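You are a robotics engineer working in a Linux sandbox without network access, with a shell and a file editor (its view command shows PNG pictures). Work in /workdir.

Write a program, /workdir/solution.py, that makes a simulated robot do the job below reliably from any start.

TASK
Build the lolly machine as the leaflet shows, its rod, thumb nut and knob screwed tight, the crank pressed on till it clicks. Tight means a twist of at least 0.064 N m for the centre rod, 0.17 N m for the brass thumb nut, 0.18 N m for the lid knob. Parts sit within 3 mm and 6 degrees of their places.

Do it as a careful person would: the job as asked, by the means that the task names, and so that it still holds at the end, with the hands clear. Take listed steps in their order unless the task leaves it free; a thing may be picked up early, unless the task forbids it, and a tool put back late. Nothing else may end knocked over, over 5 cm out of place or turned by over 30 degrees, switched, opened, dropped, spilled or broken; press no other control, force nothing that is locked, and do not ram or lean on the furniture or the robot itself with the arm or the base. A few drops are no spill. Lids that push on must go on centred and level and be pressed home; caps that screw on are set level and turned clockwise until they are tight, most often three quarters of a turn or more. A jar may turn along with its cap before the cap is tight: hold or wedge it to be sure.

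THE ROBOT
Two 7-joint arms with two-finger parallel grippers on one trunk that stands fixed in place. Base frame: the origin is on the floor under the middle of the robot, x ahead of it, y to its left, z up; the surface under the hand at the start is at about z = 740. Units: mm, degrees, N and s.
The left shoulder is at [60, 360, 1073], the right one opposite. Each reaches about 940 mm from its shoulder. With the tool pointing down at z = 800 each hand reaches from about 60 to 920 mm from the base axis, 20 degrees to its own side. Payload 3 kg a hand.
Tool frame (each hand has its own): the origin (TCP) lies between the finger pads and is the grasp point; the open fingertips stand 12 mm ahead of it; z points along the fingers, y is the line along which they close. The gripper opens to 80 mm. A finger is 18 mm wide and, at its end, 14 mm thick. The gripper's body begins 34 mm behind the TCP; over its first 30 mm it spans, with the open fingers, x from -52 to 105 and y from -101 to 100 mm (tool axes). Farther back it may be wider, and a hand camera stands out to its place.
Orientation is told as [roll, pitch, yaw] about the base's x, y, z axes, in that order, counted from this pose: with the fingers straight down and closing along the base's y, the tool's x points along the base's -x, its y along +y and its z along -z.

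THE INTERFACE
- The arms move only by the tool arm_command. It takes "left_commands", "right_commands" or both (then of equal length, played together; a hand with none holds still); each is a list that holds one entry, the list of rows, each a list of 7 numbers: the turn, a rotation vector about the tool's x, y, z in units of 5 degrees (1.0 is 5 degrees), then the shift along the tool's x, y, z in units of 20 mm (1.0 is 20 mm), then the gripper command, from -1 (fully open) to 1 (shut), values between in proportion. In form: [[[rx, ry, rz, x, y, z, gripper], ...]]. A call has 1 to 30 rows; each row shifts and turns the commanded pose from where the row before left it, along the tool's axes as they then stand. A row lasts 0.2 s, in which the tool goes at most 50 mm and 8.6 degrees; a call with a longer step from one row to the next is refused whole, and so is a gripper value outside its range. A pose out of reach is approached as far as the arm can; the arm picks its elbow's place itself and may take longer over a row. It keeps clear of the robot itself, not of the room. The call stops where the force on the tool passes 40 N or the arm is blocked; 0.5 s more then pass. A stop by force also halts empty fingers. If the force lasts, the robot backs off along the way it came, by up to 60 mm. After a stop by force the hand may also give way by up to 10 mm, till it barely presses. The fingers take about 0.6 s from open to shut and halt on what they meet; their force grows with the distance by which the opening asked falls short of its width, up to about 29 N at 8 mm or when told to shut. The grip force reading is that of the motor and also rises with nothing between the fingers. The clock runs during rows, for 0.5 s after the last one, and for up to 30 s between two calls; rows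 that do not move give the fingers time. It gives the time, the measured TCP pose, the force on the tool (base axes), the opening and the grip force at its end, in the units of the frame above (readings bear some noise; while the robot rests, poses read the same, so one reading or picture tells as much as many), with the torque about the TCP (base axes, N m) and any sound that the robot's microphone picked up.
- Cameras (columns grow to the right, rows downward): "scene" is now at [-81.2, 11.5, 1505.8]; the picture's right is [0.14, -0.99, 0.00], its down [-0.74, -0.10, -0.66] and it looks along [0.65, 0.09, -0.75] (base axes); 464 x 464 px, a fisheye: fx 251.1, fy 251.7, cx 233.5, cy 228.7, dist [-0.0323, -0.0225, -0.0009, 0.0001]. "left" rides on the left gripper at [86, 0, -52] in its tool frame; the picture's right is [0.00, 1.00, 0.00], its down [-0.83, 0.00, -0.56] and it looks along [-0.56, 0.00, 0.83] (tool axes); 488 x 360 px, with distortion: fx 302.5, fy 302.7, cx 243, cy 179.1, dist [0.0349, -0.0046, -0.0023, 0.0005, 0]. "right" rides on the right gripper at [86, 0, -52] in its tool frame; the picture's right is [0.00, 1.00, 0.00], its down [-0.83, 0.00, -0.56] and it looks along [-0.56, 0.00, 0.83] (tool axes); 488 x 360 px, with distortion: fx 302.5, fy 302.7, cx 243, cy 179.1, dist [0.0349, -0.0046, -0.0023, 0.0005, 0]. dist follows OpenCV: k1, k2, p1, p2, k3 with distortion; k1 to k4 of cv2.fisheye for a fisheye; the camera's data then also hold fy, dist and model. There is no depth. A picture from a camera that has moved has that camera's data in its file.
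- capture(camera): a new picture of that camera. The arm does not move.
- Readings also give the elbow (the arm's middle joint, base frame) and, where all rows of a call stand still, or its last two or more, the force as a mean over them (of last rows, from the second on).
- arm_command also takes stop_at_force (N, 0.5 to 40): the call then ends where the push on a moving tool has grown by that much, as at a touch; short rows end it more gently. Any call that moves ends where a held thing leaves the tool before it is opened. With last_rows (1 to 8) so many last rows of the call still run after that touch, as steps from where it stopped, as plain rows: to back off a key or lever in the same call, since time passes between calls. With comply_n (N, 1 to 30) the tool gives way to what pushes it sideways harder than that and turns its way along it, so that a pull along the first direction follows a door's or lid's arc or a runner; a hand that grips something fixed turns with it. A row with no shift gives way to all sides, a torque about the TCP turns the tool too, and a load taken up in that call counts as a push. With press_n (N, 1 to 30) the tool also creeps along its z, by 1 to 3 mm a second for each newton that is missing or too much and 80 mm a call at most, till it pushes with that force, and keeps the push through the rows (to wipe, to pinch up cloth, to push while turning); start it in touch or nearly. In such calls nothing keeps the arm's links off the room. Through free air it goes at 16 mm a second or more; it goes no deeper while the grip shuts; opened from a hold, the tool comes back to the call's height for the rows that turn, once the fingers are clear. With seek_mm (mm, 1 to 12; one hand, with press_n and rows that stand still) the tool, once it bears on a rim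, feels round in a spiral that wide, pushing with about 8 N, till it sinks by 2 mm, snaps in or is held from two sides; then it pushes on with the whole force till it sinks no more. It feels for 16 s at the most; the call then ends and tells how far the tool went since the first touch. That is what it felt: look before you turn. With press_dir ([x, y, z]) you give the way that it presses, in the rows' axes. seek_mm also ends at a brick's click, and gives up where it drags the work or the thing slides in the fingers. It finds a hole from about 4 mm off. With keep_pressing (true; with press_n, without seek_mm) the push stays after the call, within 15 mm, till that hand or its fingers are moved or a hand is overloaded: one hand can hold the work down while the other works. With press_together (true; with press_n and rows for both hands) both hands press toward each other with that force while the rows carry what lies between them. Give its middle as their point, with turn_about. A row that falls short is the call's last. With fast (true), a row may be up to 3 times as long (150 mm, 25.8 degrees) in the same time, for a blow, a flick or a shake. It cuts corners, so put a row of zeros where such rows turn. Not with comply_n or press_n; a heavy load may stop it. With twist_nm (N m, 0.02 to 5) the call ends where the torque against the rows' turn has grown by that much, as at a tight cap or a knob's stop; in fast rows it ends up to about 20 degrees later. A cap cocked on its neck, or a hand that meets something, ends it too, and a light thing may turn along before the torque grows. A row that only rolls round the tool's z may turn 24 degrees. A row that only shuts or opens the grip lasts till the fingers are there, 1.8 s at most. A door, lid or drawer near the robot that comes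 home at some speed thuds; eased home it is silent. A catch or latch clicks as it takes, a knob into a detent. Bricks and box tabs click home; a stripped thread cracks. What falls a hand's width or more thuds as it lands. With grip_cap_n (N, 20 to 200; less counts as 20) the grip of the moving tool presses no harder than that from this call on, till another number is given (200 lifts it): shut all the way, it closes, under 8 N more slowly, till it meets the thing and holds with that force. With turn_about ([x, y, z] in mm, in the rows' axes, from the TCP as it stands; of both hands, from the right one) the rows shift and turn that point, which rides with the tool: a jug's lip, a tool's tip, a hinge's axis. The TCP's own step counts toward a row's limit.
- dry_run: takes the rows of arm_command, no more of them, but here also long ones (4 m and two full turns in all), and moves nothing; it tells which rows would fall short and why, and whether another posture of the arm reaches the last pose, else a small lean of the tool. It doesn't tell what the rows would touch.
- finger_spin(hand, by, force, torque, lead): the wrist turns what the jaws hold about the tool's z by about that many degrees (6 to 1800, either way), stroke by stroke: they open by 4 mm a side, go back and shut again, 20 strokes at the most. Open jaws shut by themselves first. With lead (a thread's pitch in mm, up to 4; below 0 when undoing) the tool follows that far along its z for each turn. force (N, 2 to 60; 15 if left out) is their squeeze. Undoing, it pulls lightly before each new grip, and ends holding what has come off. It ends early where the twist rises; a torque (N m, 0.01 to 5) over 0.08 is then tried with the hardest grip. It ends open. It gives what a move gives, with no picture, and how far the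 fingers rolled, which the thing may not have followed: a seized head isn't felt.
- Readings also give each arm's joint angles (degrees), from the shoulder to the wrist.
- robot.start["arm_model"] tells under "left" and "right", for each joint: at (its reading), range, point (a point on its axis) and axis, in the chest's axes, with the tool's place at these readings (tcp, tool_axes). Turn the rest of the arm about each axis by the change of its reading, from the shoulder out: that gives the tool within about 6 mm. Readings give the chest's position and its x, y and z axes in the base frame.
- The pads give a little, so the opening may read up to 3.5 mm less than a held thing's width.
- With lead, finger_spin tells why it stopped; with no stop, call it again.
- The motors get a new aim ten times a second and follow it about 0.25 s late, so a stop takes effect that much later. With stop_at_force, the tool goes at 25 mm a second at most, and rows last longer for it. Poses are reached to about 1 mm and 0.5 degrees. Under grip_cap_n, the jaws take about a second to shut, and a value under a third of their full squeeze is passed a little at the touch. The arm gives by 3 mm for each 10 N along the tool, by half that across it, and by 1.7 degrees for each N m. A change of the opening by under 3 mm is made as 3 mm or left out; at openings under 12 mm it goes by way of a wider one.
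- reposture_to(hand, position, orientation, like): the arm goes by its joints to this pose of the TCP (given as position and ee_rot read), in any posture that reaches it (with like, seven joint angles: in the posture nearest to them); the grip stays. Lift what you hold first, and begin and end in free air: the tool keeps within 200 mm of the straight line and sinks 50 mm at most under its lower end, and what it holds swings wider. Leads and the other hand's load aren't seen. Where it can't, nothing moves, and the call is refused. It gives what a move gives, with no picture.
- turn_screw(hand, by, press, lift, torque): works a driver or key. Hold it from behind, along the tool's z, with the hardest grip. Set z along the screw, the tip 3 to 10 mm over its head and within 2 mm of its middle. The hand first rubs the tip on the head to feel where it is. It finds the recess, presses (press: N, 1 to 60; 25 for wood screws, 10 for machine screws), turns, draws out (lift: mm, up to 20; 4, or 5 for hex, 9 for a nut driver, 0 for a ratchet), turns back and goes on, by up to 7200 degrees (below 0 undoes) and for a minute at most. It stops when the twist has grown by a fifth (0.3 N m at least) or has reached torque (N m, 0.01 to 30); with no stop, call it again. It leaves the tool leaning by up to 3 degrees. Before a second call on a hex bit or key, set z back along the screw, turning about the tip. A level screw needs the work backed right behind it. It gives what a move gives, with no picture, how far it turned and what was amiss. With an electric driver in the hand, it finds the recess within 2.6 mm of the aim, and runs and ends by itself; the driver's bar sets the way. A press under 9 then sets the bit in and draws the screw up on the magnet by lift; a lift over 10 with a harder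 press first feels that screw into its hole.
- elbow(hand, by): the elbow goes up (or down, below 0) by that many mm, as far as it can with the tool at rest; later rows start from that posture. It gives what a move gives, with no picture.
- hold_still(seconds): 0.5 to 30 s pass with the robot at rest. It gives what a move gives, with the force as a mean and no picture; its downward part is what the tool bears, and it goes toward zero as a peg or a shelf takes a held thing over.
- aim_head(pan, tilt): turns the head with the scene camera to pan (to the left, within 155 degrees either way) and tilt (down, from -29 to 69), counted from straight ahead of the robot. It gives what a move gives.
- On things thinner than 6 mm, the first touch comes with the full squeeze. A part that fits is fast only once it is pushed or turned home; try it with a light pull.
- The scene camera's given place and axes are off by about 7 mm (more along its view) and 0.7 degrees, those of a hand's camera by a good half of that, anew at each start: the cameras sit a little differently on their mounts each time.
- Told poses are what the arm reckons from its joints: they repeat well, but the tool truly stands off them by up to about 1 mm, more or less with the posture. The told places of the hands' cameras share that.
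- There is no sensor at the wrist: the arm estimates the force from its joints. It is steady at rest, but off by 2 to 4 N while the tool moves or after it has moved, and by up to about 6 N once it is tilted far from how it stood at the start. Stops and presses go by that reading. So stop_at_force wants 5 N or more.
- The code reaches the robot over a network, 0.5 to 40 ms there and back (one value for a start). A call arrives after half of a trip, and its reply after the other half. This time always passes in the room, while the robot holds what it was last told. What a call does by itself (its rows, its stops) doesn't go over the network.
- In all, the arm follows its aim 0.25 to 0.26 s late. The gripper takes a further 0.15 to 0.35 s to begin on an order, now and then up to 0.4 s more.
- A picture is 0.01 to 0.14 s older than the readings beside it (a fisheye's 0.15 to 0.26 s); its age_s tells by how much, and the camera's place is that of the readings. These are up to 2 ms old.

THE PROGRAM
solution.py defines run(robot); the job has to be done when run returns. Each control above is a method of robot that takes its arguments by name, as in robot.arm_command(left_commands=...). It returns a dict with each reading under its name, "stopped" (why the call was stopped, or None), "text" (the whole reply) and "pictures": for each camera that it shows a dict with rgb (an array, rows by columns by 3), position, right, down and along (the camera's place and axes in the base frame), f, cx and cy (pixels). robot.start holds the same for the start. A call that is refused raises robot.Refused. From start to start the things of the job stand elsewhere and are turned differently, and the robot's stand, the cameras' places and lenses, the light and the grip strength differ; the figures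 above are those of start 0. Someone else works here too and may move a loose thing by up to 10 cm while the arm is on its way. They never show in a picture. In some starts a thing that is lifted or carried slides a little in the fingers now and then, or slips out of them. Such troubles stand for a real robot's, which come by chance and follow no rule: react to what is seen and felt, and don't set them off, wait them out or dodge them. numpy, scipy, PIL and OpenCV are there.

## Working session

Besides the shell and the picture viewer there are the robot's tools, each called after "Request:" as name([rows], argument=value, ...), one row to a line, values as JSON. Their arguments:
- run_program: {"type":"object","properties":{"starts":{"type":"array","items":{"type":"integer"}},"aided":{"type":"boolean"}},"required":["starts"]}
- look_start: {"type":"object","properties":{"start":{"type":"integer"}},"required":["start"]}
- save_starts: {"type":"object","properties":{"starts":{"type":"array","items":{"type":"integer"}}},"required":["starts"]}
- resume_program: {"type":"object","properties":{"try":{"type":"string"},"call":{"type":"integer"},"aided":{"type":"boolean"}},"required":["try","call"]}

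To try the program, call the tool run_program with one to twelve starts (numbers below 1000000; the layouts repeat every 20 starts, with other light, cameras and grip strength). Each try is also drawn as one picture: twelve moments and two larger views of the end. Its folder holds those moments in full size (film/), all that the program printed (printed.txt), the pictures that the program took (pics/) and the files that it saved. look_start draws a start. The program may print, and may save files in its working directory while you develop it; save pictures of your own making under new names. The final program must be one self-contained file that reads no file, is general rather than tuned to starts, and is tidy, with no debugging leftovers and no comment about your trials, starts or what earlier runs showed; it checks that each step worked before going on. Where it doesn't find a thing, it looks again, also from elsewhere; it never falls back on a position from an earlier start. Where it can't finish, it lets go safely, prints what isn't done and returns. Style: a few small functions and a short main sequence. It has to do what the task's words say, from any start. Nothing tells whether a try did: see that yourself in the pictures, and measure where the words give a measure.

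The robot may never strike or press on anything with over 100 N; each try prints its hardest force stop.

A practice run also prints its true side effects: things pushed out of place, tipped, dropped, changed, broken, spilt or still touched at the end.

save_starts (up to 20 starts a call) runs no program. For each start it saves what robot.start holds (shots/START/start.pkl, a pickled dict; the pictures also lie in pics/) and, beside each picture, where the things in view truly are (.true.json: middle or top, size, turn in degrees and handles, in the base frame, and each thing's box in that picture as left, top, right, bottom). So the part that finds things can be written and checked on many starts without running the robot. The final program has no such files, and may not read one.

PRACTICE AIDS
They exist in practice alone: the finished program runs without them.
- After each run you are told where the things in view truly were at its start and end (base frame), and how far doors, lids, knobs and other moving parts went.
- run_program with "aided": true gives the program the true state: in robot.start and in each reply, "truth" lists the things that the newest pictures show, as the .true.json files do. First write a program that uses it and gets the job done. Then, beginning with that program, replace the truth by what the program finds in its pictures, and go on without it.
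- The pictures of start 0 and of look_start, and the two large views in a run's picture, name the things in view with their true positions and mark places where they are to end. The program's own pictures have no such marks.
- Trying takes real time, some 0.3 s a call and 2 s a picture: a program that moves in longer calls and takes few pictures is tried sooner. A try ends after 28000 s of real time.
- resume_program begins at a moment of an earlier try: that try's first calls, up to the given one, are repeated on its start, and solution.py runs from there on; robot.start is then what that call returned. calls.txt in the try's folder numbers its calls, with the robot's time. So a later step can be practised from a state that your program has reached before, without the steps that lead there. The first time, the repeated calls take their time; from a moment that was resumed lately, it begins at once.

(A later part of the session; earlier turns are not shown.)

Request:
run_program(starts=[180,181,183,184,185,186,187,188,189,191,193,194], aided=true)

```text
start 180: the program ran to its end; ended at 1572 s after 895 calls; force stops 0; side effects: none; picture: runs/047_start180/film.png
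truly, at the start (base frame, mm): lolly machine body middle [476.0, 20.0, 798.0], turned -58.0 degrees; catch dish middle [497.0, 468.0, 749.0], turned -68.0 degrees; chute plate middle [622.0, 211.0, 752.0], turned 173.0 degrees; coin mechanism middle [475.0, 291.0, 771.0], turned -92.0 degrees; feed bowl middle [622.0, 395.0, 757.0], turned -34.0 degrees; portion rotor middle [748.0, -17.0, 750.0], turned 176.0 degrees; rotor guard middle [701.0, 242.0, 749.0], turned 65.0 degrees; globe seat middle [387.0, -187.0, 748.0], turned 73.0 degrees; clear globe middle [507.0, -395.0, 790.0], turned 104.0 degrees; globe top plate middle [617.0, -169.0, 749.0], turned -135.0 degrees; domed lid middle [372.0, -322.0, 756.0], turned 22.0 degrees; crank handle middle [641.0, -6.0, 748.0], turned 41.0 degrees; centre rod middle [480.0, 205.0, 838.0], turned -92.0 degrees; brass thumb nut middle [664.0, -86.0, 747.0], turned 147.0 degrees; lid knob middle [543.0, -134.0, 751.0], turned 8.0 degrees; timber parts holder middle [483.0, 300.0, 757.0], turned -92.0 degrees
truly, at the end (base frame, mm): lolly machine body middle [490.0, 26.0, 798.0], turned -31.0 degrees; catch dish middle [459.0, -24.0, 757.0], turned -78.0 degrees; chute plate middle [472.0, -3.0, 780.0], turned -31.0 degrees; coin mechanism middle [472.0, -5.0, 817.0], turned -31.0 degrees; feed bowl middle [504.0, 50.0, 861.0], turned 144.0 degrees; portion rotor middle [504.0, 49.0, 859.0], turned 43.0 degrees; rotor guard middle [504.0, 50.0, 877.0], turned -25.0 degrees; globe seat middle [504.0, 50.0, 881.0], turned 167.0 degrees; clear globe middle [504.0, 49.0, 932.0], turned -122.0 degrees; domed lid middle [503.0, 49.0, 996.0], turned 171.0 degrees; crank handle middle [464.0, -17.0, 811.0], turned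 -31.0 degrees; centre rod middle [504.0, 50.0, 937.0], turned 106.0 degrees; lid knob middle [504.0, 50.0, 1023.0], turned 84.0 degrees

start 181: the program ran to its end; ended at 1447 s after 799 calls; force stops 0; side effects: none; picture: runs/047_start181/film.png
truly, at the start (base frame, mm): lolly machine body middle [601.0, -7.0, 798.0], turned -88.0 degrees; catch dish middle [432.0, 166.0, 749.0], turned -12.0 degrees; chute plate middle [513.0, 469.0, 752.0], turned -124.0 degrees; coin mechanism middle [496.0, 248.0, 771.0], turned -90.0 degrees; feed bowl middle [680.0, 503.0, 757.0], turned -4.0 degrees; portion rotor middle [640.0, 181.0, 750.0], turned -3.0 degrees; rotor guard middle [732.0, 221.0, 749.0], turned -27.0 degrees; globe seat middle [645.0, -444.0, 748.0], turned 151.0 degrees; clear globe middle [492.0, -156.0, 790.0], turned -135.0 degrees; globe top plate middle [820.0, -109.0, 749.0], turned 73.0 degrees; domed lid middle [743.0, 20.0, 756.0], turned -93.0 degrees; crank handle middle [432.0, 391.0, 748.0], turned -43.0 degrees; centre rod middle [504.0, 163.0, 838.0], turned -90.0 degrees; brass thumb nut middle [620.0, -285.0, 747.0], turned -82.0 degrees; lid knob middle [667.0, -132.0, 751.0], turned 133.0 degrees; timber parts holder middle [504.0, 258.0, 757.0], turned -90.0 degrees
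truly, at the end (base frame, mm): domed lid middle [536.0, 64.0, 996.0], turned -46.0 degrees; lid knob middle [535.0, 64.0, 1023.0], turned -31.0 degrees

start 183: the program ran to its end; ended at 1479 s after 820 calls; force stops 0; side effects: none; picture: runs/047_start183/film.png
truly, at the start (base frame, mm): lolly machine body middle [754.0, -83.0, 798.0], turned 53.0 degrees; catch dish middle [326.0, 78.0, 749.0], turned -36.0 degrees; chute plate middle [490.0, 416.0, 752.0], turned -93.0 degrees; coin mechanism middle [368.0, 252.0, 771.0], turned -88.0 degrees; feed bowl middle [585.0, 419.0, 757.0], turned 179.0 degrees; portion rotor middle [524.0, 301.0, 750.0], turned 138.0 degrees; rotor guard middle [524.0, 149.0, 749.0], turned -86.0 degrees; globe seat middle [599.0, -164.0, 748.0], turned -81.0 degrees; clear globe middle [534.0, -349.0, 790.0], turned -178.0 degrees; globe top plate middle [693.0, -323.0, 749.0], turned -88.0 degrees; domed lid middle [391.0, -96.0, 756.0], turned -2.0 degrees; crank handle middle [589.0, 136.0, 748.0], turned -105.0 degrees; centre rod middle [380.0, 168.0, 838.0], turned -88.0 degrees; brass thumb nut middle [560.0, 10.0, 747.0], turned 148.0 degrees; lid knob middle [601.0, 74.0, 751.0], turned -29.0 degrees; lolly machine leaflet middle [785.0, 345.0, 873.0], turned -97.0 degrees
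truly, at the end (base frame, mm): lolly machine body middle [505.0, -109.0, 798.0], turned -32.0 degrees; feed bowl middle [520.0, -86.0, 861.0], turned -81.0 degrees; portion rotor middle [519.0, -86.0, 859.0], turned -59.0 degrees; rotor guard middle [519.0, -85.0, 877.0], turned 78.0 degrees; globe seat middle [519.0, -86.0, 881.0], turned 24.0 degrees; clear globe middle [519.0, -87.0, 932.0], turned 151.0 degrees; domed lid middle [519.0, -87.0, 996.0], turned -107.0 degrees; centre rod middle [519.0, -86.0, 937.0], turned -107.0 degrees; lid knob middle [519.0, -86.0, 1023.0], turned -97.0 degrees

start 184: the program ran to its end; ended at 1389 s after 786 calls; force stops 0; side effects: none; picture: runs/047_start184/film.png
truly, at the start (base frame, mm): lolly machine body middle [701.0, -252.0, 798.0], turned -101.0 degrees; catch dish middle [706.0, -11.0, 749.0], turned 85.0 degrees; chute plate middle [578.0, 168.0, 752.0], turned -159.0 degrees; coin mechanism middle [461.0, 114.0, 771.0], turned -90.0 degrees; feed bowl middle [689.0, 105.0, 757.0], turned 52.0 degrees; portion rotor middle [695.0, -96.0, 750.0], turned -165.0 degrees; rotor guard middle [814.0, 123.0, 749.0], turned 86.0 degrees; globe seat middle [446.0, -280.0, 748.0], turned -50.0 degrees; clear globe middle [584.0, -509.0, 790.0], turned -80.0 degrees; globe top plate middle [498.0, -143.0, 749.0], turned 154.0 degrees; domed lid middle [818.0, -403.0, 756.0], turned -84.0 degrees; crank handle middle [575.0, -70.0, 748.0], turned 54.0 degrees; centre rod middle [469.0, 29.0, 838.0], turned -90.0 degrees; lid knob middle [591.0, -344.0, 751.0], turned 6.0 degrees; timber parts holder middle [469.0, 124.0, 757.0], turned -90.0 degrees
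truly, at the end (base frame, mm): lolly machine body middle [602.0, -231.0, 798.0], turned -122.0 degrees; feed bowl middle [626.0, -245.0, 861.0], turned -116.0 degrees; portion rotor middle [626.0, -245.0, 859.0], turned 162.0 degrees; rotor guard middle [625.0, -245.0, 877.0], turned 54.0 degrees; globe seat middle [626.0, -246.0, 881.0], turned -55.0 degrees; clear globe middle [626.0, -245.0, 932.0], turned 84.0 degrees; globe top plate middle [625.0, -245.0, 984.0], turned 5.0 degrees; domed lid middle [626.0, -246.0, 996.0], turned 80.0 degrees; centre rod middle [625.0, -245.0, 937.0], turned -113.0 degrees; brass thumb nut middle [625.0, -245.0, 1000.0], turned -159.0 degrees; lid knob middle [625.0, -245.0, 1023.0], turned -114.0 degrees

start 185: the program ran to its end; ended at 1398 s after 795 calls; force stops 0; side effects: none; picture: runs/047_start185/film.png
truly, at the start (base frame, mm): lolly machine body middle [599.0, -26.0, 798.0], turned -43.0 degrees; catch dish middle [549.0, -174.0, 749.0], turned -84.0 degrees; chute plate middle [443.0, 9.0, 752.0], turned 88.0 degrees; coin mechanism middle [418.0, 185.0, 771.0], turned -97.0 degrees; feed bowl middle [587.0, 370.0, 757.0], turned 168.0 degrees; portion rotor middle [742.0, 255.0, 750.0], turned -21.0 degrees; rotor guard middle [555.0, 207.0, 749.0], turned -109.0 degrees; globe seat middle [415.0, -95.0, 748.0], turned -53.0 degrees; clear globe middle [554.0, -363.0, 790.0], turned 8.0 degrees; globe top plate middle [465.0, -213.0, 749.0], turned 136.0 degrees; domed lid middle [763.0, -192.0, 756.0], turned -47.0 degrees; crank handle middle [639.0, 129.0, 748.0], turned -147.0 degrees; centre rod middle [416.0, 99.0, 838.0], turned -97.0 degrees; brass thumb nut middle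 [622.0, -207.0, 747.0], turned -12.0 degrees; lid knob middle [676.0, -229.0, 751.0], turned 36.0 degrees; lolly machine leaflet middle [903.0, 213.0, 873.0], turned -88.0 degrees
truly, at the end (base frame, mm): lolly machine body middle [636.0, -45.0, 798.0], turned -46.0 degrees; feed bowl middle [655.0, -26.0, 861.0], turned -45.0 degrees; portion rotor middle [654.0, -26.0, 859.0], turned -36.0 degrees; rotor guard middle [654.0, -26.0, 877.0], turned 54.0 degrees; globe seat middle [655.0, -26.0, 881.0], turned -35.0 degrees; clear globe middle [654.0, -25.0, 932.0], turned 142.0 degrees; globe top plate middle [654.0, -26.0, 984.0], turned -23.0 degrees; domed lid middle [655.0, -26.0, 996.0], turned -139.0 degrees; crank handle middle [599.0, -81.0, 811.0], turned -46.0 degrees; centre rod middle [655.0, -26.0, 937.0], turned 77.0 degrees; brass thumb nut middle [655.0, -26.0, 1000.0], turned 141.0 degrees; lid knob middle [655.0, -26.0, 1023.0], turned -179.0 degrees

start 186: the program ran to its end; ended at 1754 s after 967 calls; force stops 0; side effects: none; picture: runs/047_start186/film.png
truly, at the start (base frame, mm): lolly machine body middle [661.0, -79.0, 798.0], turned -99.0 degrees; catch dish middle [389.0, -102.0, 749.0], turned 44.0 degrees; chute plate middle [322.0, -3.0, 752.0], turned 23.0 degrees; coin mechanism middle [357.0, 221.0, 771.0], turned -86.0 degrees; feed bowl middle [483.0, 158.0, 757.0], turned -63.0 degrees; portion rotor middle [602.0, 157.0, 750.0], turned -152.0 degrees; rotor guard middle [472.0, -18.0, 749.0], turned 29.0 degrees; globe seat middle [500.0, -124.0, 748.0], turned -180.0 degrees; clear globe middle [538.0, -422.0, 790.0], turned 121.0 degrees; globe top plate middle [508.0, -235.0,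 749.0], turned -171.0 degrees; domed lid middle [613.0, -223.0, 756.0], turned -2.0 degrees; crank handle middle [377.0, 56.0, 748.0], turned -180.0 degrees; centre rod middle [371.0, 136.0, 838.0], turned -86.0 degrees; lid knob middle [306.0, -293.0, 751.0], turned 174.0 degrees; lolly machine leaflet middle [826.0, 314.0, 873.0], turned -78.0 degrees; timber parts holder middle [365.0, 231.0, 757.0], turned -86.0 degrees
truly, at the end (base frame, mm): lolly machine body middle [610.0, -67.0, 798.0], turned -148.0 degrees; chute plate middle [592.0, -38.0, 780.0], turned -148.0 degrees; coin mechanism middle [591.0, -37.0, 817.0], turned -148.0 degrees; feed bowl middle [624.0, -90.0, 861.0], turned -94.0 degrees; portion rotor middle [624.0, -90.0, 859.0], turned -15.0 degrees; rotor guard middle [624.0, -91.0, 877.0], turned 30.0 degrees; globe seat middle [624.0, -89.0, 881.0], turned -161.0 degrees; clear globe middle [623.0, -90.0, 932.0], turned -116.0 degrees; domed lid middle [623.0, -90.0, 996.0], turned 106.0 degrees; crank handle middle [583.0, -24.0, 811.0], turned -148.0 degrees; centre rod middle [624.0, -90.0, 937.0], turned -13.0 degrees; lid knob middle [624.0, -90.0, 1023.0], turned -111.0 degrees

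start 187: the program ran to its end; ended at 1402 s after 801 calls; force stops 0; side effects: none; picture: runs/047_start187/film.png
truly, at the start (base frame, mm): lolly machine body middle [506.0, -50.0, 798.0], turned -102.0 degrees; catch dish middle [302.0, 265.0, 749.0], turned -53.0 degrees; chute plate middle [343.0, 47.0, 752.0], turned 37.0 degrees; coin mechanism middle [399.0, 230.0, 771.0], turned -99.0 degrees; feed bowl middle [321.0, -50.0, 757.0], turned -129.0 degrees; portion rotor middle [550.0, -234.0, 750.0], turned -1.0 degrees; rotor guard middle [503.0, 179.0, 749.0], turned -91.0 degrees; globe seat middle [396.0, -206.0, 748.0], turned 26.0 degrees; clear globe middle [586.0, -435.0, 790.0], turned -48.0 degrees; globe top plate middle [427.0, -308.0, 749.0], turned 153.0 degrees; domed lid middle [278.0, -168.0, 756.0], turned -7.0 degrees; crank handle middle [574.0, 108.0, 748.0], turned 89.0 degrees; centre rod middle [394.0, 145.0, 838.0], turned -99.0 degrees; brass thumb nut middle [475.0, 78.0, 747.0], turned -16.0 degrees; lid knob middle [431.0, -384.0, 751.0], turned 80.0 degrees; timber parts holder middle [409.0, 239.0, 757.0], turned -99.0 degrees
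truly, at the end (base frame, mm): lolly machine body middle [532.0, -82.0, 798.0], turned -33.0 degrees; catch dish middle [501.0, -132.0, 757.0], turned -11.0 degrees; chute plate middle [514.0, -111.0, 780.0], turned -32.0 degrees; coin mechanism middle [513.0, -113.0, 817.0], turned -33.0 degrees; feed bowl middle [548.0, -60.0, 861.0], turned 107.0 degrees; portion rotor middle [547.0, -59.0, 859.0], turned 117.0 degrees; rotor guard middle [547.0, -60.0, 877.0], turned 118.0 degrees; globe seat middle [547.0, -59.0, 881.0], turned 8.0 degrees; clear globe middle [548.0, -60.0, 932.0], turned 21.0 degrees; domed lid middle [548.0, -60.0, 996.0], turned -156.0 degrees; crank handle middle [505.0, -125.0, 811.0], turned -33.0 degrees; centre rod middle [547.0, -59.0, 937.0], turned -123.0 degrees

start 188: the program ran to its end; ended at 1468 s after 831 calls; force stops 0; side effects: none; picture: runs/047_start188/film.png
truly, at the start (base frame, mm): lolly machine body middle [519.0, 20.0, 798.0], turned 60.0 degrees; catch dish middle [681.0, 11.0, 749.0], turned 19.0 degrees; chute plate middle [524.0, 426.0, 752.0], turned 125.0 degrees; coin mechanism middle [492.0, 238.0, 771.0], turned -91.0 degrees; feed bowl middle [611.0, 382.0, 757.0], turned -34.0 degrees; portion rotor middle [706.0, 338.0, 750.0], turned -85.0 degrees; rotor guard middle [699.0, 176.0, 749.0], turned 142.0 degrees; globe seat middle [815.0, -227.0, 748.0], turned -173.0 degrees; clear globe middle [604.0, -370.0, 790.0], turned 108.0 degrees; globe top plate middle [615.0, -158.0, 749.0], turned 131.0 degrees; domed lid middle [788.0, -121.0, 756.0], turned 48.0 degrees; crank handle middle [729.0, 96.0, 748.0], turned -49.0 degrees; centre rod middle [498.0, 153.0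, 838.0], turned -91.0 degrees; brass thumb nut middle [602.0, 147.0, 747.0], turned -65.0 degrees; lid knob middle [491.0, -145.0, 751.0], turned -61.0 degrees; timber parts holder middle [501.0, 248.0, 757.0], turned -91.0 degrees
truly, at the end (base frame, mm): lolly machine body middle [542.0, -31.0, 798.0], turned -46.0 degrees; catch dish middle [499.0, -73.0, 757.0], turned -70.0 degrees; coin mechanism middle [516.0, -56.0, 817.0], turned -46.0 degrees; feed bowl middle [562.0, -11.0, 861.0], turned 82.0 degrees; portion rotor middle [562.0, -12.0, 859.0], turned 34.0 degrees; rotor guard middle [561.0, -13.0, 877.0], turned -84.0 degrees; globe seat middle [562.0, -11.0, 881.0], turned 79.0 degrees; clear globe middle [562.0, -12.0, 932.0], turned -178.0 degrees; globe top plate middle [561.0, -12.0, 984.0], turned 131.0 degrees; domed lid middle [562.0, -11.0, 996.0], turned 166.0 degrees; crank handle middle [505.0, -66.0, 811.0], turned -46.0 degrees; centre rod middle [561.0, -12.0, 937.0], turned -100.0 degrees; brass thumb nut middle [561.0, -12.0, 1000.0], turned 44.0 degrees; lid knob middle [561.0, -12.0, 1023.0], turned -162.0 degrees

start 189: the program ran to its end; ended at 2007 s after 1190 calls; force stops 1, the hardest at 76 N; side effects: none; picture: runs/047_start189/film.png
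truly, at the start (base frame, mm): lolly machine body middle [572.0, -66.0, 798.0], turned -170.0 degrees; catch dish middle [338.0, 343.0, 749.0], turned -113.0 degrees; chute plate middle [465.0, 126.0, 752.0], turned 94.0 degrees; coin mechanism middle [406.0, 293.0, 771.0], turned -92.0 degrees; feed bowl middle [671.0, 369.0, 757.0], turned 134.0 degrees; portion rotor middle [662.0, 223.0, 750.0], turned -48.0 degrees; rotor guard middle [543.0, 403.0, 749.0], turned -176.0 degrees; globe seat middle [666.0, -277.0, 748.0], turned 48.0 degrees; clear globe middle [490.0, -427.0, 790.0], turned 123.0 degrees; globe top plate middle [564.0, -229.0, 749.0], turned -70.0 degrees; domed lid middle [646.0, 101.0, 756.0], turned 3.0 degrees; crank handle middle [415.0, 41.0, 748.0], turned 137.0 degrees; centre rod middle [412.0, 207.0, 838.0], turned -92.0 degrees; lid knob middle [573.0, 129.0, 751.0], turned 11.0 degrees; timber parts holder middle [415.0, 302.0, 757.0], turned -92.0 degrees
truly, at the end (base frame, mm): lolly machine body middle [576.0, -70.0, 798.0], turned -171.0 degrees; clear globe middle [490.0, -427.0, 790.0], turned 123.0 degrees; globe top plate middle [564.0, -229.0, 749.0], turned -70.0 degrees; timber parts holder middle [415.0, 302.0, 757.0], turned -92.0 degrees

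start 191: the program ran to its end; ended at 1537 s after 855 calls; force stops 0; side effects: none; picture: runs/047_start191/film.png
truly, at the start (base frame, mm): lolly machine body middle [698.0, 364.0, 798.0], turned 151.0 degrees; catch dish middle [498.0, 113.0, 749.0], turned -43.0 degrees; chute plate middle [568.0, 297.0, 752.0], turned -98.0 degrees; coin mechanism middle [488.0, 294.0, 771.0], turned -95.0 degrees; feed bowl middle [700.0, 134.0, 757.0], turned 13.0 degrees; portion rotor middle [758.0, -109.0, 750.0], turned -163.0 degrees; rotor guard middle [419.0, 286.0, 749.0], turned -80.0 degrees; globe seat middle [658.0, -71.0, 748.0], turned 112.0 degrees; clear globe middle [814.0, -253.0, 790.0], turned 109.0 degrees; globe top plate middle [548.0, -193.0, 749.0], turned 116.0 degrees; domed lid middle [665.0, -230.0, 756.0], turned -49.0 degrees; crank handle middle [462.0, -21.0, 748.0], turned 158.0 degrees; centre rod middle [489.0, 208.0, 838.0], turned -95.0 degrees; brass thumb nut middle [679.0, 13.0, 747.0], turned 37.0 degrees; lid knob middle [386.0, -158.0, 751.0], turned 8.0 degrees; timber parts holder middle [497.0, 303.0, 757.0], turned -95.0 degrees
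truly, at the end (base frame, mm): lolly machine body middle [696.0, 264.0, 798.0], turned -165.0 degrees; catch dish middle [681.0, 322.0, 757.0], turned 76.0 degrees; chute plate middle [687.0, 297.0, 780.0], turned -165.0 degrees; coin mechanism middle [686.0, 299.0, 817.0], turned -165.0 degrees; feed bowl middle [702.0, 237.0, 861.0], turned -3.0 degrees; portion rotor middle [702.0, 238.0, 859.0], turned -13.0 degrees; rotor guard middle [703.0, 238.0, 877.0], turned -81.0 degrees; globe seat middle [702.0, 237.0, 881.0], turned 137.0 degrees; clear globe middle [701.0, 237.0, 932.0], turned 93.0 degrees; domed lid middle [702.0, 237.0, 996.0], turned -79.0 degrees; crank handle middle [682.0, 313.0, 811.0], turned -165.0 degrees; centre rod middle [702.0, 238.0, 937.0], turned 107.0 degrees; lid knob middle [702.0, 238.0, 1023.0], turned -140.0 degrees

start 193: the program ran to its end; ended at 1561 s after 1063 calls; force stops 0; side effects: none; picture: runs/047_start193/film.png
truly, at the start (base frame, mm): lolly machine body middle [547.0, 131.0, 798.0], turned -2.0 degrees; catch dish middle [423.0, -107.0, 749.0], turned 97.0 degrees; chute plate middle [386.0, 418.0, 752.0], turned 96.0 degrees; coin mechanism middle [402.0, 232.0, 771.0], turned -80.0 degrees; feed bowl middle [557.0, 410.0, 757.0], turned 148.0 degrees; portion rotor middle [691.0, 154.0, 750.0], turned -88.0 degrees; rotor guard middle [663.0, 434.0, 749.0], turned 179.0 degrees; globe seat middle [382.0, 36.0, 748.0], turned -148.0 degrees; clear globe middle [670.0, -297.0, 790.0], turned -75.0 degrees; globe top plate middle [571.0, -127.0, 749.0], turned -151.0 degrees; domed lid middle [712.0, 4.0, 756.0], turned -106.0 degrees; crank handle middle [655.0, 291.0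, 748.0], turned -13.0 degrees; centre rod middle [425.0, 149.0, 838.0], turned -80.0 degrees; brass thumb nut middle [576.0, -47.0, 747.0], turned 74.0 degrees; lid knob middle [675.0, -108.0, 751.0], turned 176.0 degrees; timber parts holder middle [409.0, 243.0, 757.0], turned -80.0 degrees
truly, at the end (base frame, mm): feed bowl middle [557.0, 410.0, 757.0], turned 148.0 degrees; rotor guard middle [663.0, 434.0, 749.0], turned 179.0 degrees; clear globe middle [670.0, -297.0, 790.0], turned -75.0 degrees

start 194: the program ran to its end; ended at 1934 s after 983 calls; force stops 0; side effects: none; picture: runs/047_start194/film.png
truly, at the start (base frame, mm): lolly machine body middle [515.0, -107.0, 798.0], turned 117.0 degrees; catch dish middle [577.0, 175.0, 749.0], turned 173.0 degrees; chute plate middle [568.0, 95.0, 752.0], turned -52.0 degrees; coin mechanism middle [393.0, 186.0, 771.0], turned -101.0 degrees; feed bowl middle [682.0, 269.0, 757.0], turned 153.0 degrees; portion rotor middle [700.0, 3.0, 750.0], turned -26.0 degrees; rotor guard middle [510.0, 309.0, 749.0], turned -130.0 degrees; globe seat middle [357.0, -434.0, 748.0], turned 49.0 degrees; clear globe middle [658.0, -480.0, 790.0], turned -166.0 degrees; globe top plate middle [477.0, -397.0, 749.0], turned 128.0 degrees; domed lid middle [626.0, -298.0, 756.0], turned 77.0 degrees; crank handle middle [371.0, -153.0, 748.0], turned 4.0 degrees; centre rod middle [385.0, 101.0, 838.0], turned -101.0 degrees; brass thumb nut middle [681.0, -66.0, 747.0], turned -37.0 degrees; lid knob middle [367.0, -69.0, 751.0], turned -105.0 degrees; timber parts holder middle [403.0, 194.0, 757.0], turned -101.0 degrees
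truly, at the end (base frame, mm): lolly machine body middle [545.0, -77.0, 798.0], turned -47.0 degrees; catch dish middle [502.0, -117.0, 757.0], turned 112.0 degrees; chute plate middle [520.0, -100.0, 780.0], turned -47.0 degrees; coin mechanism middle [519.0, -102.0, 817.0], turned -47.0 degrees; feed bowl middle [565.0, -59.0, 861.0], turned 102.0 degrees; portion rotor middle [565.0, -58.0, 859.0], turned 107.0 degrees; rotor guard middle [565.0, -58.0, 877.0], turned 92.0 degrees; globe seat middle [566.0, -60.0, 881.0], turned 167.0 degrees; clear globe middle [566.0, -59.0, 932.0], turned -124.0 degrees; domed lid middle [566.0, -58.0, 996.0], turned 86.0 degrees; crank handle middle [508.0, -112.0, 811.0], turned 133.0 degrees; centre rod middle [565.0, -58.0, 937.0], turned -137.0 degrees; lid knob middle [565.0, -58.0, 1023.0], turned 51.0 degrees
```

```bash
cd /workdir; ./ev 047 '' 120 | head -90
```

```text
== 047_start180
76 not ready dish -99 [0. 0. 1.] dish left 28.99 42.74 [0. 0. 1.]
439 TROUBLE the rotor is not where it was
440 NOW rotor [723, 60, 750] 178 0
894 DONE
== 047_start181
671 TROUBLE the lid is not where it was
672 NOW lid [775, -61, 756] -92 0
798 DONE
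== 047_start183
228 TROUBLE the crank is not where it was
229 NOW crank [639, 167, 748] -107 104
819 DONE
== 047_start184
785 DONE
== 047_start185
794 DONE
== 047_start186
209 TROUBLE the coin slipped out of the fingers [445.61 195.31 840.1 ]
210 NOW coin [460, 219, 752] -134 0
271 not ready coin -99 [ 0. -1. 0.] coin right 6.34 29.89 [ 0. -0.05 1. ]
361 not ready crank -30.27 [0. 0.24 0.97] crank right 16.79 26.2 [0. 0.24 0.97]
966 DONE
== 047_start187
688 TROUBLE the lid slipped out of the fingers [ 342.71 -156.2 775.41]
689 NOW lid [309, -162, 756] 13 0
800 DONE
== 047_start188
76 TROUBLE the body is not where it was
77 NOW body [590, -22, 798] 60 0
830 DONE
== 047_start189
405 TROUBLE the guard slipped out of the fingers [625.34 215.37 784.84]
406 NOW guard [609, 284, 749] 150 0
513 > arm_command stopped in row 1 (right hand): the force on the tool passed its limit at 76 N (the readings are from a
526 TROUBLE the seat is not fast in its place
527 NOW seat [583, -89, 885] 103 11
659 TROUBLE the seat is nowhere to be seen
893 not ready seat -99 [ 0.07 0.97 -0.22] seat left 5.6 58.22 [0.01 0.21 0.98]
901 TROUBLE the seat is not where it was
922 > arm_command right hand out of reach, approached as far as the arm can: row 18 (row 18: the arm would meet the othe
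923 > arm_command right hand out of reach, approached as far as the arm can: row 1 (row 1: the arm would meet the other 
925 > arm_command right hand out of reach, approached as far as the arm can: row 1 (row 1: the arm would meet the other 
926 not ready seat -99 [0. 1. 0.] seat right 4.44 36.3 [0. 0.42 0.91]
927 > arm_command right hand out of reach, approached as far as the arm can: row 1 (row 1: the arm would meet the other 
928 TROUBLE the right hand was held up: out of reach
1183 FAILED the seat could not be fitted
== 047_start191
121 not ready chute -7.42 [0. 0.28 0.96] chute left -0.27 48.03 [0. 0.28 0.96]
470 TROUBLE the right hand was held up: out of reach
729 not ready lid -99 [0. 0. 1.] lid right 54.96 57.55 [0. 0. 1.]
854 DONE
== 047_start193
96 TROUBLE the body is not where it was
97 NOW body [537, 69, 798] -3 0
323 TROUBLE the coin does not enter its slot
324 NOW coin [550, 151, 853] 163 89
433 TROUBLE the coin is nowhere to be seen
434 NOW coin [401, 236, 780] -82 93
1056 FAILED the coin could not be fitted
== 047_start194
254 TROUBLE the crank slipped out of the fingers [ 449.21 -110.83 853.14]
255 NOW crank [377, -202, 751] -64 5
278 not ready crank -99 [ 0.02 -1. 0.02] crank left 2.77 41.59 [ 0.01 -0.19 0.98]
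280 > arm_command left hand out of reach, approached as far as the arm can: row 2 (row 2: the arm would meet the other a
281 TROUBLE the left hand was held up: out of reach
302 not ready crank -99 [ 0.01 -1. 0. ] crank left 4.38 40.29 [ 0. -0.19 0.98]
304 > arm_command left hand out of reach, approached as far as the arm can: row 2 (row 2: the arm would meet the other a
326 not ready crank -99 [ 0. -1. 0.] crank right 19.14 40.8 [ 0. -0.36 0.93]
334 TROUBLE the crank is not where it was
335 NOW crank [360, -297, 748] -112 104
713 not ready nut -58 [0. 0. 1.] nut right 16.14 45 [0. 0. 1.]
941 TROUBLE the knob does not get tight
942 NOW knob [565, -58, 1023] 54 0
982 DONE
```

```bash
cd /workdir && ./lr 047_start189 440 560 170 50 | cut -d' ' -f1,3-; grep ' machine ' runs/047_start189/log.txt | awk '{n=substr($1,2)+0} n>440 && n<540'
```

```text
[445 gripped guard  20.5 22 [ 1.  -0.5 -0.1]
[447 load guard d072 [ 0.02 -0.    0.   -0.01  0.04  0.02] 0.51 0.52 20.5 
[451 fed guard  [ -0.19  -0.37 186.05] [-0.1  1.7 -0.1] 0
[454 load guard d073 [ 0.01 -0.14  0.21 -0.   -0.03  0.02] 0.57 0.61 20.5 
[461 fed guard  [-0.02  0.1  49.06] [0.7 0.6 0.8] 0
[467 inspect guard d076 [-0.07 -0.47  0.07  0.25 -0.28  0.  ] 0.68
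[467 TRUTH body [  0.58 -25.66  58.08] yaw -0.33 tilt 0 [  0. 117.] @ 467
[467 TRUTH guard [ -0.3   -0.18 137.08] yaw 85.67 tilt 0 [129. 146.] @ 467
[468 plan seat  right 45.6 65.94 0
[475 measure seat d077 [-0.02  0.93  0.06  0.    0.    0.  ] 0.85 0.84
[479 measure seat d078 [-0.07 -0.    0.1   0.    0.    0.  ] 0.82 0.73
[485 gripped seat  2.1 3 [-0.2  2.5 -1.6]
[487 load seat d079 [-0.26  0.19  0.02  1.02  0.08  1.86] 0.57 0.72 2.1 
[490 fed seat  [  0.2    1.81 186.76] [ 2.2 -2.9 -0.9] 0
[493 load seat d080 [ 0.01 -0.29  0.75  0.31 -0.21 -0.24] 0.74 0.87 2.1 
[503    > arm_command stopped in row 6 (right hand): TOUCH
[503 fed seat  [-1.89  0.96  5.77] [ 1.  -2.6 -2.8] 0
[506 load seat d082 [-0.    0.06 -0.04  0.15  0.06  0.06] 0.63 0.64 2.1 
[512    > arm_command stopped in row 8 (right hand): TOUCH
[512 fed seat  [-0.48  0.17  1.53] [ 3.1 -3.1  0.8] 0
[513    > arm_command stopped in row 1 (right hand): the force on the tool passed its limit at 76 N (the readings are from after the stop); the commanded pose is no
[518 inspect seat d085 [-0.3  -1.55  0.47  0.12  0.02 -0.  ] 0.38
[522 inspect seat d087 [-0.15 -1.37  0.44  0.15  0.02  0.  ] 0.31
[526 inspect seat d089 [-0.01 -0.81  0.46  0.19 -0.06 -0.  ] 0.36
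[526 TROUBLE the seat is not fast in its place  [0. 0. 0.]
[527 NOW seat [583.0, -89.0, 885.0] 103.0 11 @ 527
[535 inspect seat d092 [-0.45 -0.11  0.15  0.02 -0.05 -0.  ] 0.2
[540 inspect seat d094 [-0.13 -1.4  -0.25  0.2  -0.08 -0.  ] 0.33
[545 inspect seat d096 [ 0.55 -0.29 -0.24  0.07  0.09 -0.  ] 0.21
[549 search seat d097 0.84
[454 732s] machine  d074 [ 0.33  0.21 -0.25] 0.48
[467 750s] machine  d075 [-0.92 -0.18  0.27] 0.48
[493 784s] machine  d081 [-1.41  1.26 -0.16] 0.67
[506 799s] machine  d083 [ 0.5 -0.4  0.1] 0.53
[518 814s] machine  d084 [0.2  0.02 0.48] 0.64
[522 817s] machine  d086 [0.21 0.   0.  ] 0.63
[526 821s] machine  d088 [ 0.04 -0.05  0.19] 0.63
[531 829s] machine  d090 [ 0.59 -0.21 -0.53] 0.54
[535 832s] machine  d091 [ 0.45 -0.02 -0.29] 0.6
```

```bash
cd /workdir && ./lr 047_start193 235 440 150 70 | cut -d' ' -f1,3- | head -52;  grep ' machine ' runs/047_start193/log.txt | awk '{n=substr($1,2)+0} n>200 && n<330'
```

```text
[239 slotted chute  [-0.06 -0.15 41.87] [-0.3  1.6 -0.9]
[245 inspect chute d038 [-0.43 -0.6  -0.52  0.26 -0.02  0.  ] 0.6
[245 TRUTH body [ -0.7  -27.11  58.  ] yaw 0.06 tilt 0 [  0. 117.] @ 245
[245 TRUTH chute [ -1.78 -61.57  40.  ] yaw 0.06 tilt 2 [25. 54.] @ 245
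[246 plan coin  left 12.61 38.3 0
[251 measure coin d039 [ 0.14 -0.71  0.03 -0.    0.02  0.48] 0.62 0.62
[255 measure coin d040 [-0.16  0.11 -0.01 -0.    0.    0.06] 0.64 0.63
[261 gripped coin  4.4 5 [0.4 0.7 0.8]
[263 load coin d041 [-0.13 -0.1  -0.01  0.26  0.08  0.51] 0.55 0.6 4.4 
[268 load coin d042 [-0.   -0.17 -1.26 -0.12 -0.02 -0.08] 0.37 0.5 4.4 
[274 load coin d044 [ 0.    0.05 -3.87  0.21  0.04  0.57] 0.56 0.69 4.4 
[288    > arm_command stopped in row 2 (left hand): TOUCH
[288 slotted coin  [-2.48  0.28 24.99] [-0.2  0.5  0.4]
[291 load coin d046 [ 0.01  0.06  1.4   0.03 -0.14  0.42] 0.53 0.63 4.4 
[305    > arm_command stopped in row 2 (left hand): TOUCH
[305 slotted coin  [-3.36  0.46 25.18] [-0.2  0.4  0.2]
[308 load coin d048 [ 0.01  0.15  1.14  0.2  -0.2   0.26] 0.45 0.54 4.4 
[322    > arm_command stopped in row 2 (left hand): TOUCH
[322 slotted coin  [-2.79 -0.01 25.62] [-1.5  1.4 -0.1]
[323 TROUBLE the coin does not enter its slot  [0. 0. 0.]
[324 NOW coin [550.0, 151.0, 853.0] 163.0 89 @ 324
[328 load coin d050 [ 0.01  0.15  0.51  0.22 -0.17  0.23] 0.52 0.6 4.4 
[330    > arm_command stopped in row 6 (left hand): TOUCH
[330 set down coin  [ 0.31  1.23 19.98  0.13  0.15 -0.11] [-0.6  1.1 -0.2]
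[340 search holder d052 1.46
[354 closer holder d053 0.53 0.81 [0. 0. 1.] [408.16 243.24 757.49]
[370 slot coin d056 [-0.16  1.15  0.65  0.98  1.2   1.25] 0.24
[377 search coin d059 0
[381 search coin d060 0
[385 search coin d061 0
[391 search coin d062 0
[395 search coin d063 0
[399 search coin d064 0
[405 search coin d065 0
[411 search coin d066 0
[417 search coin d067 0
[421 search coin d068 0
[425 search coin d069 0
[429 search coin d070 0
[433 search coin d071 0
[433 TROUBLE the coin is nowhere to be seen  [0. 0. 0.]
[434 NOW coin [401.0, 236.0, 780.0] -82.0 93 @ 434
[218 350s] machine  d034 [-0.24  0.35  0.36] 0.66
[224 354s] machine  d036 [-0.08  0.55  0.12] 0.49
[245 378s] machine  d037 [ 0.26 -0.11 -0.48] 0.58
[268 403s] machine  d043 [-0.25 -0.15  0.34] 0.53
[274 408s] machine  d045 [-0.46  0.03 -0.17] 0.5
[291 422s] machine  d047 [-0.32 -0.11 -0.7 ] 0.46
[308 436s] machine  d049 [0.02 0.25 0.2 ] 0.47
```

```bash
cd /workdir && cat show.py | head -30; python3 show.py 047_start193 4 1 d041:z d042:z d044:z d046:z d048:z d050:z d056:z d057:z 2>&1 | tail -3
```

```text
# usage: show.py run cols scale d001 d002:z ...   (:z = zoom on items, :r = raw)
from dimfit import *
def dbg(run,tag):
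    d=pickle.load(open(glob.glob('/workdir/runs/%s*/dbg/d%03d.pkl'%(run,int(tag)))[0],'rb'))
    return View(d['pic'],d['camera'],[(FINGER if n=='finger' else SHAPES[n],p) for n,p in d['blockers']]),d
if __name__=='__main__':
    ims=[]; sc=float(sys.argv[3])
    for a in sys.argv[4:]:
        t,_,m=a.partition(':'); run=sys.argv[1]
        if '/' in t: run,t=t.split('/')
        v,d=dbg(run,t); items=[(SHAPES[n],p) for n,p in d['items'] or [] if n in SHAPES]
        if m=='r' or not items: im=cv2.resize((255*(v.rgb[::-1,::-1,::-1]/255.)**.7).astype(np.uint8),None,fx=sc,fy=sc,interpolation=cv2.INTER_CUBIC)
        else: im=overlay(v,items,size=int(400*sc)) if m=='z' else overlay(v,items,sc,999)
        cv2.putText(im,a+' '+d['what'],(3,im.shape[0]-5),0,0.45,(0,255,255),1); ims.append(im)
    montage(ims,int(sys.argv[2]),'/workdir/tmp/m.png')
    d=pickle.load(open(glob.glob('/workdir/runs/%s*/dbg/d%03d.pkl'%(run,int(tag)))[0],'rb'))
                                                                        ~~~^^^^^
ValueError: invalid literal for int() with base 10: 'd041'
```

View /workdir/tmp/m.png

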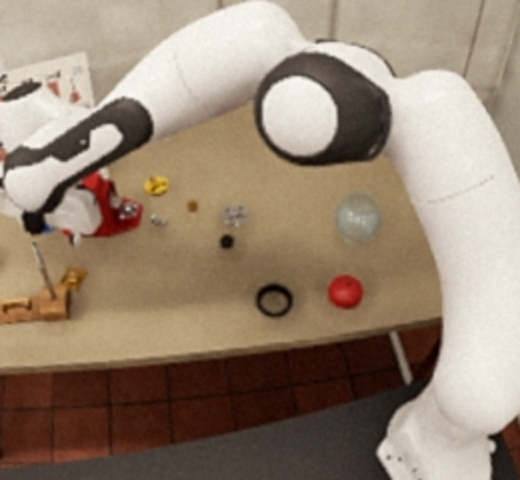

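```bash
cd /workdir && python3 show.py 047_start193 4 0.9 41:z 42:z 44:z 46:z 48:z 50:z 56:z 57:z 2>&1 | tail -3
```

```text
(no output)
```

View /workdir/tmp/m.png

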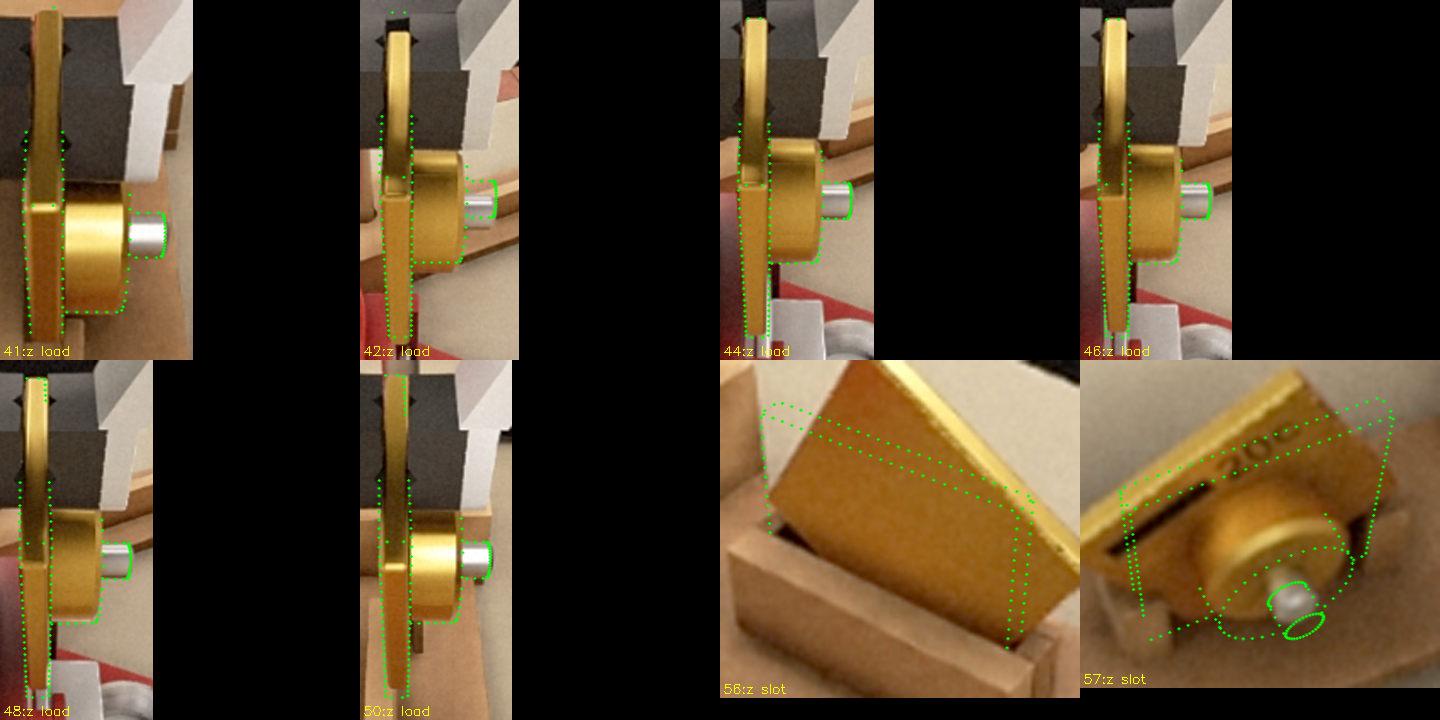

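```bash
cd /workdir && grep -n -E '^ *51[1-5][ :.]' runs/047_start189/calls.txt | cut -c1-420; grep -h '^\[513' runs/047_start189/log.txt | cut -c100-500; python3 show.py 047_start189 4 0.9 79:z 80:z 82:z 85:z 87:z 89:z 92:z 94:z 2>&1 | tail -3
```

```text
511:511 803.0 s arm_command
512:512 805.2 s arm_command
513:513 806.5 s arm_command
514:514 807.7 s arm_command
515:515 811.2 s arm_command
t 76 N (the readings are from after the stop); the commanded pose is now the measured one
```

View /workdir/tmp/m.png

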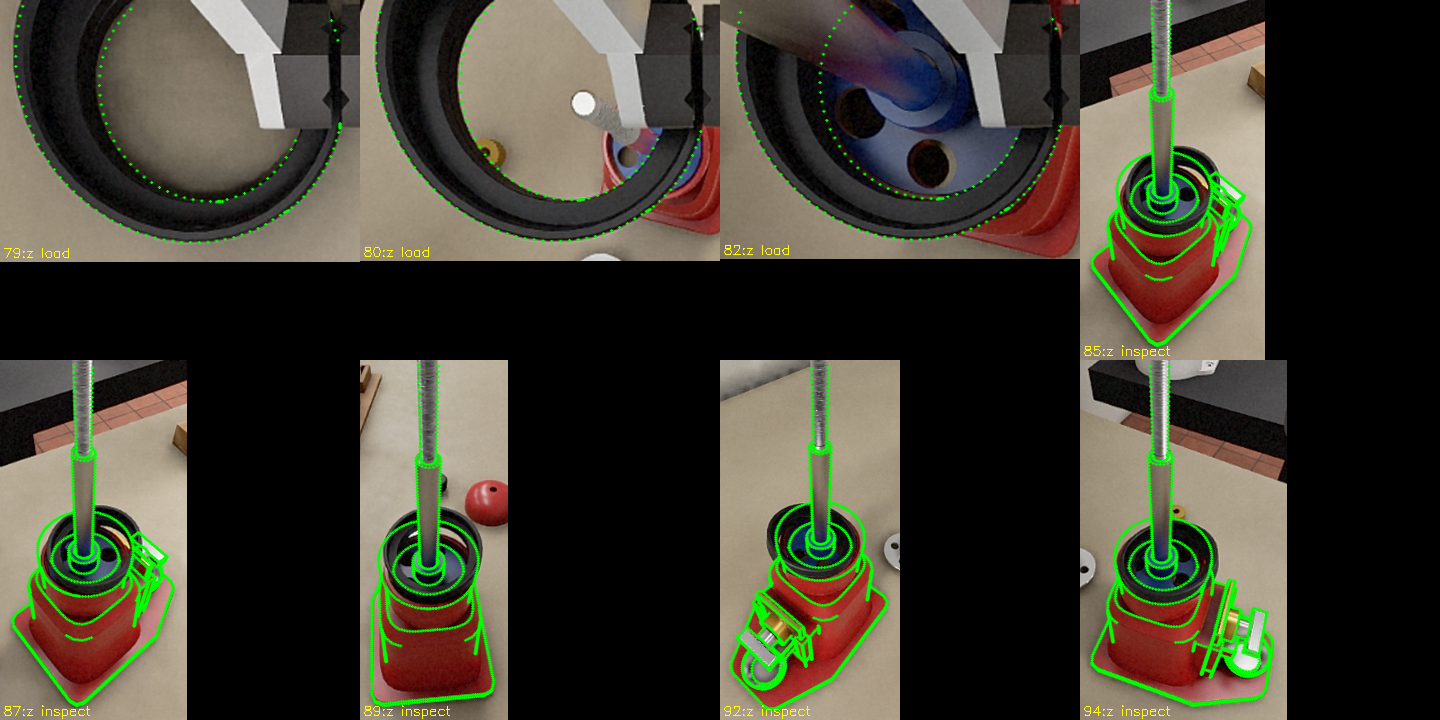

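```bash
cd /workdir && ./lr 047_start194 870 982 150 70 | cut -d' ' -f1,3- | grep -v -e measure | head -48; ./lr 047_start191 455 472 170 70 | cut -d' ' -f1,3- | tail -6; grep -h ' site ' runs/047_start1{80,91,94,86}/log.txt | cut -c1-90
```

```text
[880 gripped knob  26.6 28 [-0.9 -1.1 -0.6]
[882 load knob d147 [ 0.73 -0.06  0.8  -0.04 -0.65  0.02] 0.09 0.37 26.6 SLID
[885 fed knob  [-0.61 -0.5  42.71] [-0.6  0.7 -0.3] 0
[888 load knob d148 [ -0.39   0.14 -10.28   0.3    4.16  -0.04] 0.04 0.58 26.2 SLID
[897    > arm_command stopped in row 10 (left hand): TOUCH
[897 fed knob  [-0.36 -0.01 16.11] [ 0.3 -0.7 -0.8] 0
[900 load knob d150 [0.   0.01 0.05 0.02 0.01 0.01] 0.57 0.58 26.2 
[909    > arm_command stopped in row 12 (left hand): TOUCH
[909 fed knob  [-0.64 -0.71  4.86] [-0.8 -1.7  0. ] 0
[910    > finger_spin fingers rolled: 720.0 | strokes: 5
[910 spun knob  [ -0.4    0.     5.06   3.45  -1.49 164.55] -142.8
[916    > finger_spin fingers rolled: 372.0 | strokes: 5 | stopped: the twist at the wrist rose to the torque asked for
[916 spun knob  [ -1.1    0.1    4.56   0.02   0.3  171.2 ] -138.0
[919    > finger_spin fingers rolled: 45.0 | strokes: 1
[919 spun knob  [ -0.2   -0.5    4.46  -0.11   0.33 126.2 ] -180.4
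[925    > finger_spin fingers rolled: 569.0 | strokes: 7
[925 spun knob  [ -0.8    0.2    4.86  -0.35   0.11 108.7 ] -195.9
[931    > finger_spin fingers rolled: 365.0 | strokes: 7 | stopped: the twist at the wrist rose to the torque asked for
[931 spun knob  [  -0.3     0.3     4.36   -0.1    -0.06 -114.2 ] -65.3
[937    > finger_spin fingers rolled: 45.0 | strokes: 1
[937 spun knob  [  -0.2    -0.7     4.26    0.23    0.33 -158.9 ] -108.9
[941 TROUBLE the knob does not get tight  [0. 0. 0.]
[942 NOW knob [565.0, -58.0, 1023.0] 54.0 0 @ 942
[950 inspect knob d154 [-1.1   0.03 -0.42 -0.03 -0.15  0.  ] 0.87
[967 gripped knob  26.6 28 [ 0.8 -0.2 -0.2]
[969 load knob d157 [ 1.    0.19 -0.02  0.26 -0.69  0.03] 0.22 0.4 26.6 SLID
[969 fed knob  [-0.68  1.18  0.13] [ 0.9  0.  -0.3] 0
[970    > finger_spin fingers rolled: 11.0 | strokes: 2 | stopped: the twist at the wrist rose to the torque asked for
[970 spun knob  [ -0.3   -0.1    0.03   0.     0.   -15.7 ] 48.6
[973    > finger_spin fingers rolled: 2.0 | strokes: 2 | stopped: the twist at the wrist rose to the torque asked for
[973 spun knob  [ -0.5    0.     0.13  -0.02  -0.1  -19.7 ] 52.6
[979 inspect knob d159 [ 0.54  0.76  0.03 -0.15  0.08  0.  ] 0.81
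[979 TRUTH body [  0.36 -26.11  58.  ] yaw -0.28 tilt 0 [  0. 117.] @ 979
[979 TRUTH knob [  0.24   1.47 283.  ] yaw 97.72 tilt 0 [272. 293.] @ 979
[982 DONE
[465 inspect rotor d074 [ 0.43 -0.14  0.14  0.18  0.   -0.  ] 0.71
[465 TRUTH body [ -0.87 -26.85  58.  ] yaw 0.2 tilt 0 [  0. 117.] @ 465
[465 TRUTH rotor [ -0.04  -0.18 119.  ] yaw 153.2 tilt 0 [109. 129.] @ 465
[466 plan guard  right 35.66 25.46 0
[470 held up   [ 4.75  2.79  6.42 -0.31  0.1   0.21] [ 46.7  41.3  22.7  96.6 -85.7  44.  -68.1]
[470 TROUBLE the right hand was held up: out of reach  [0. 0. 0.]
[45 61s] site   64.0 [500.  45.] -30.0 48.43 49.28 [  0.   0. 119.   0.   0. 160.]
[45 60s] site   211.28 [695. 240.] -165.0 51.91 54.15 [  0.   0. 119.   0.   0. 160.]
[63 82s] site   64.0 [560. -60.] -45.0 35.11 47.9 [   0.    0.  119.   -0.   -0. -160.]
[63 89s] site   64.0 [620. -90.] -150.0 56.19 51.6 [   0.    0.  119.   -0.   -0. -160.]
```

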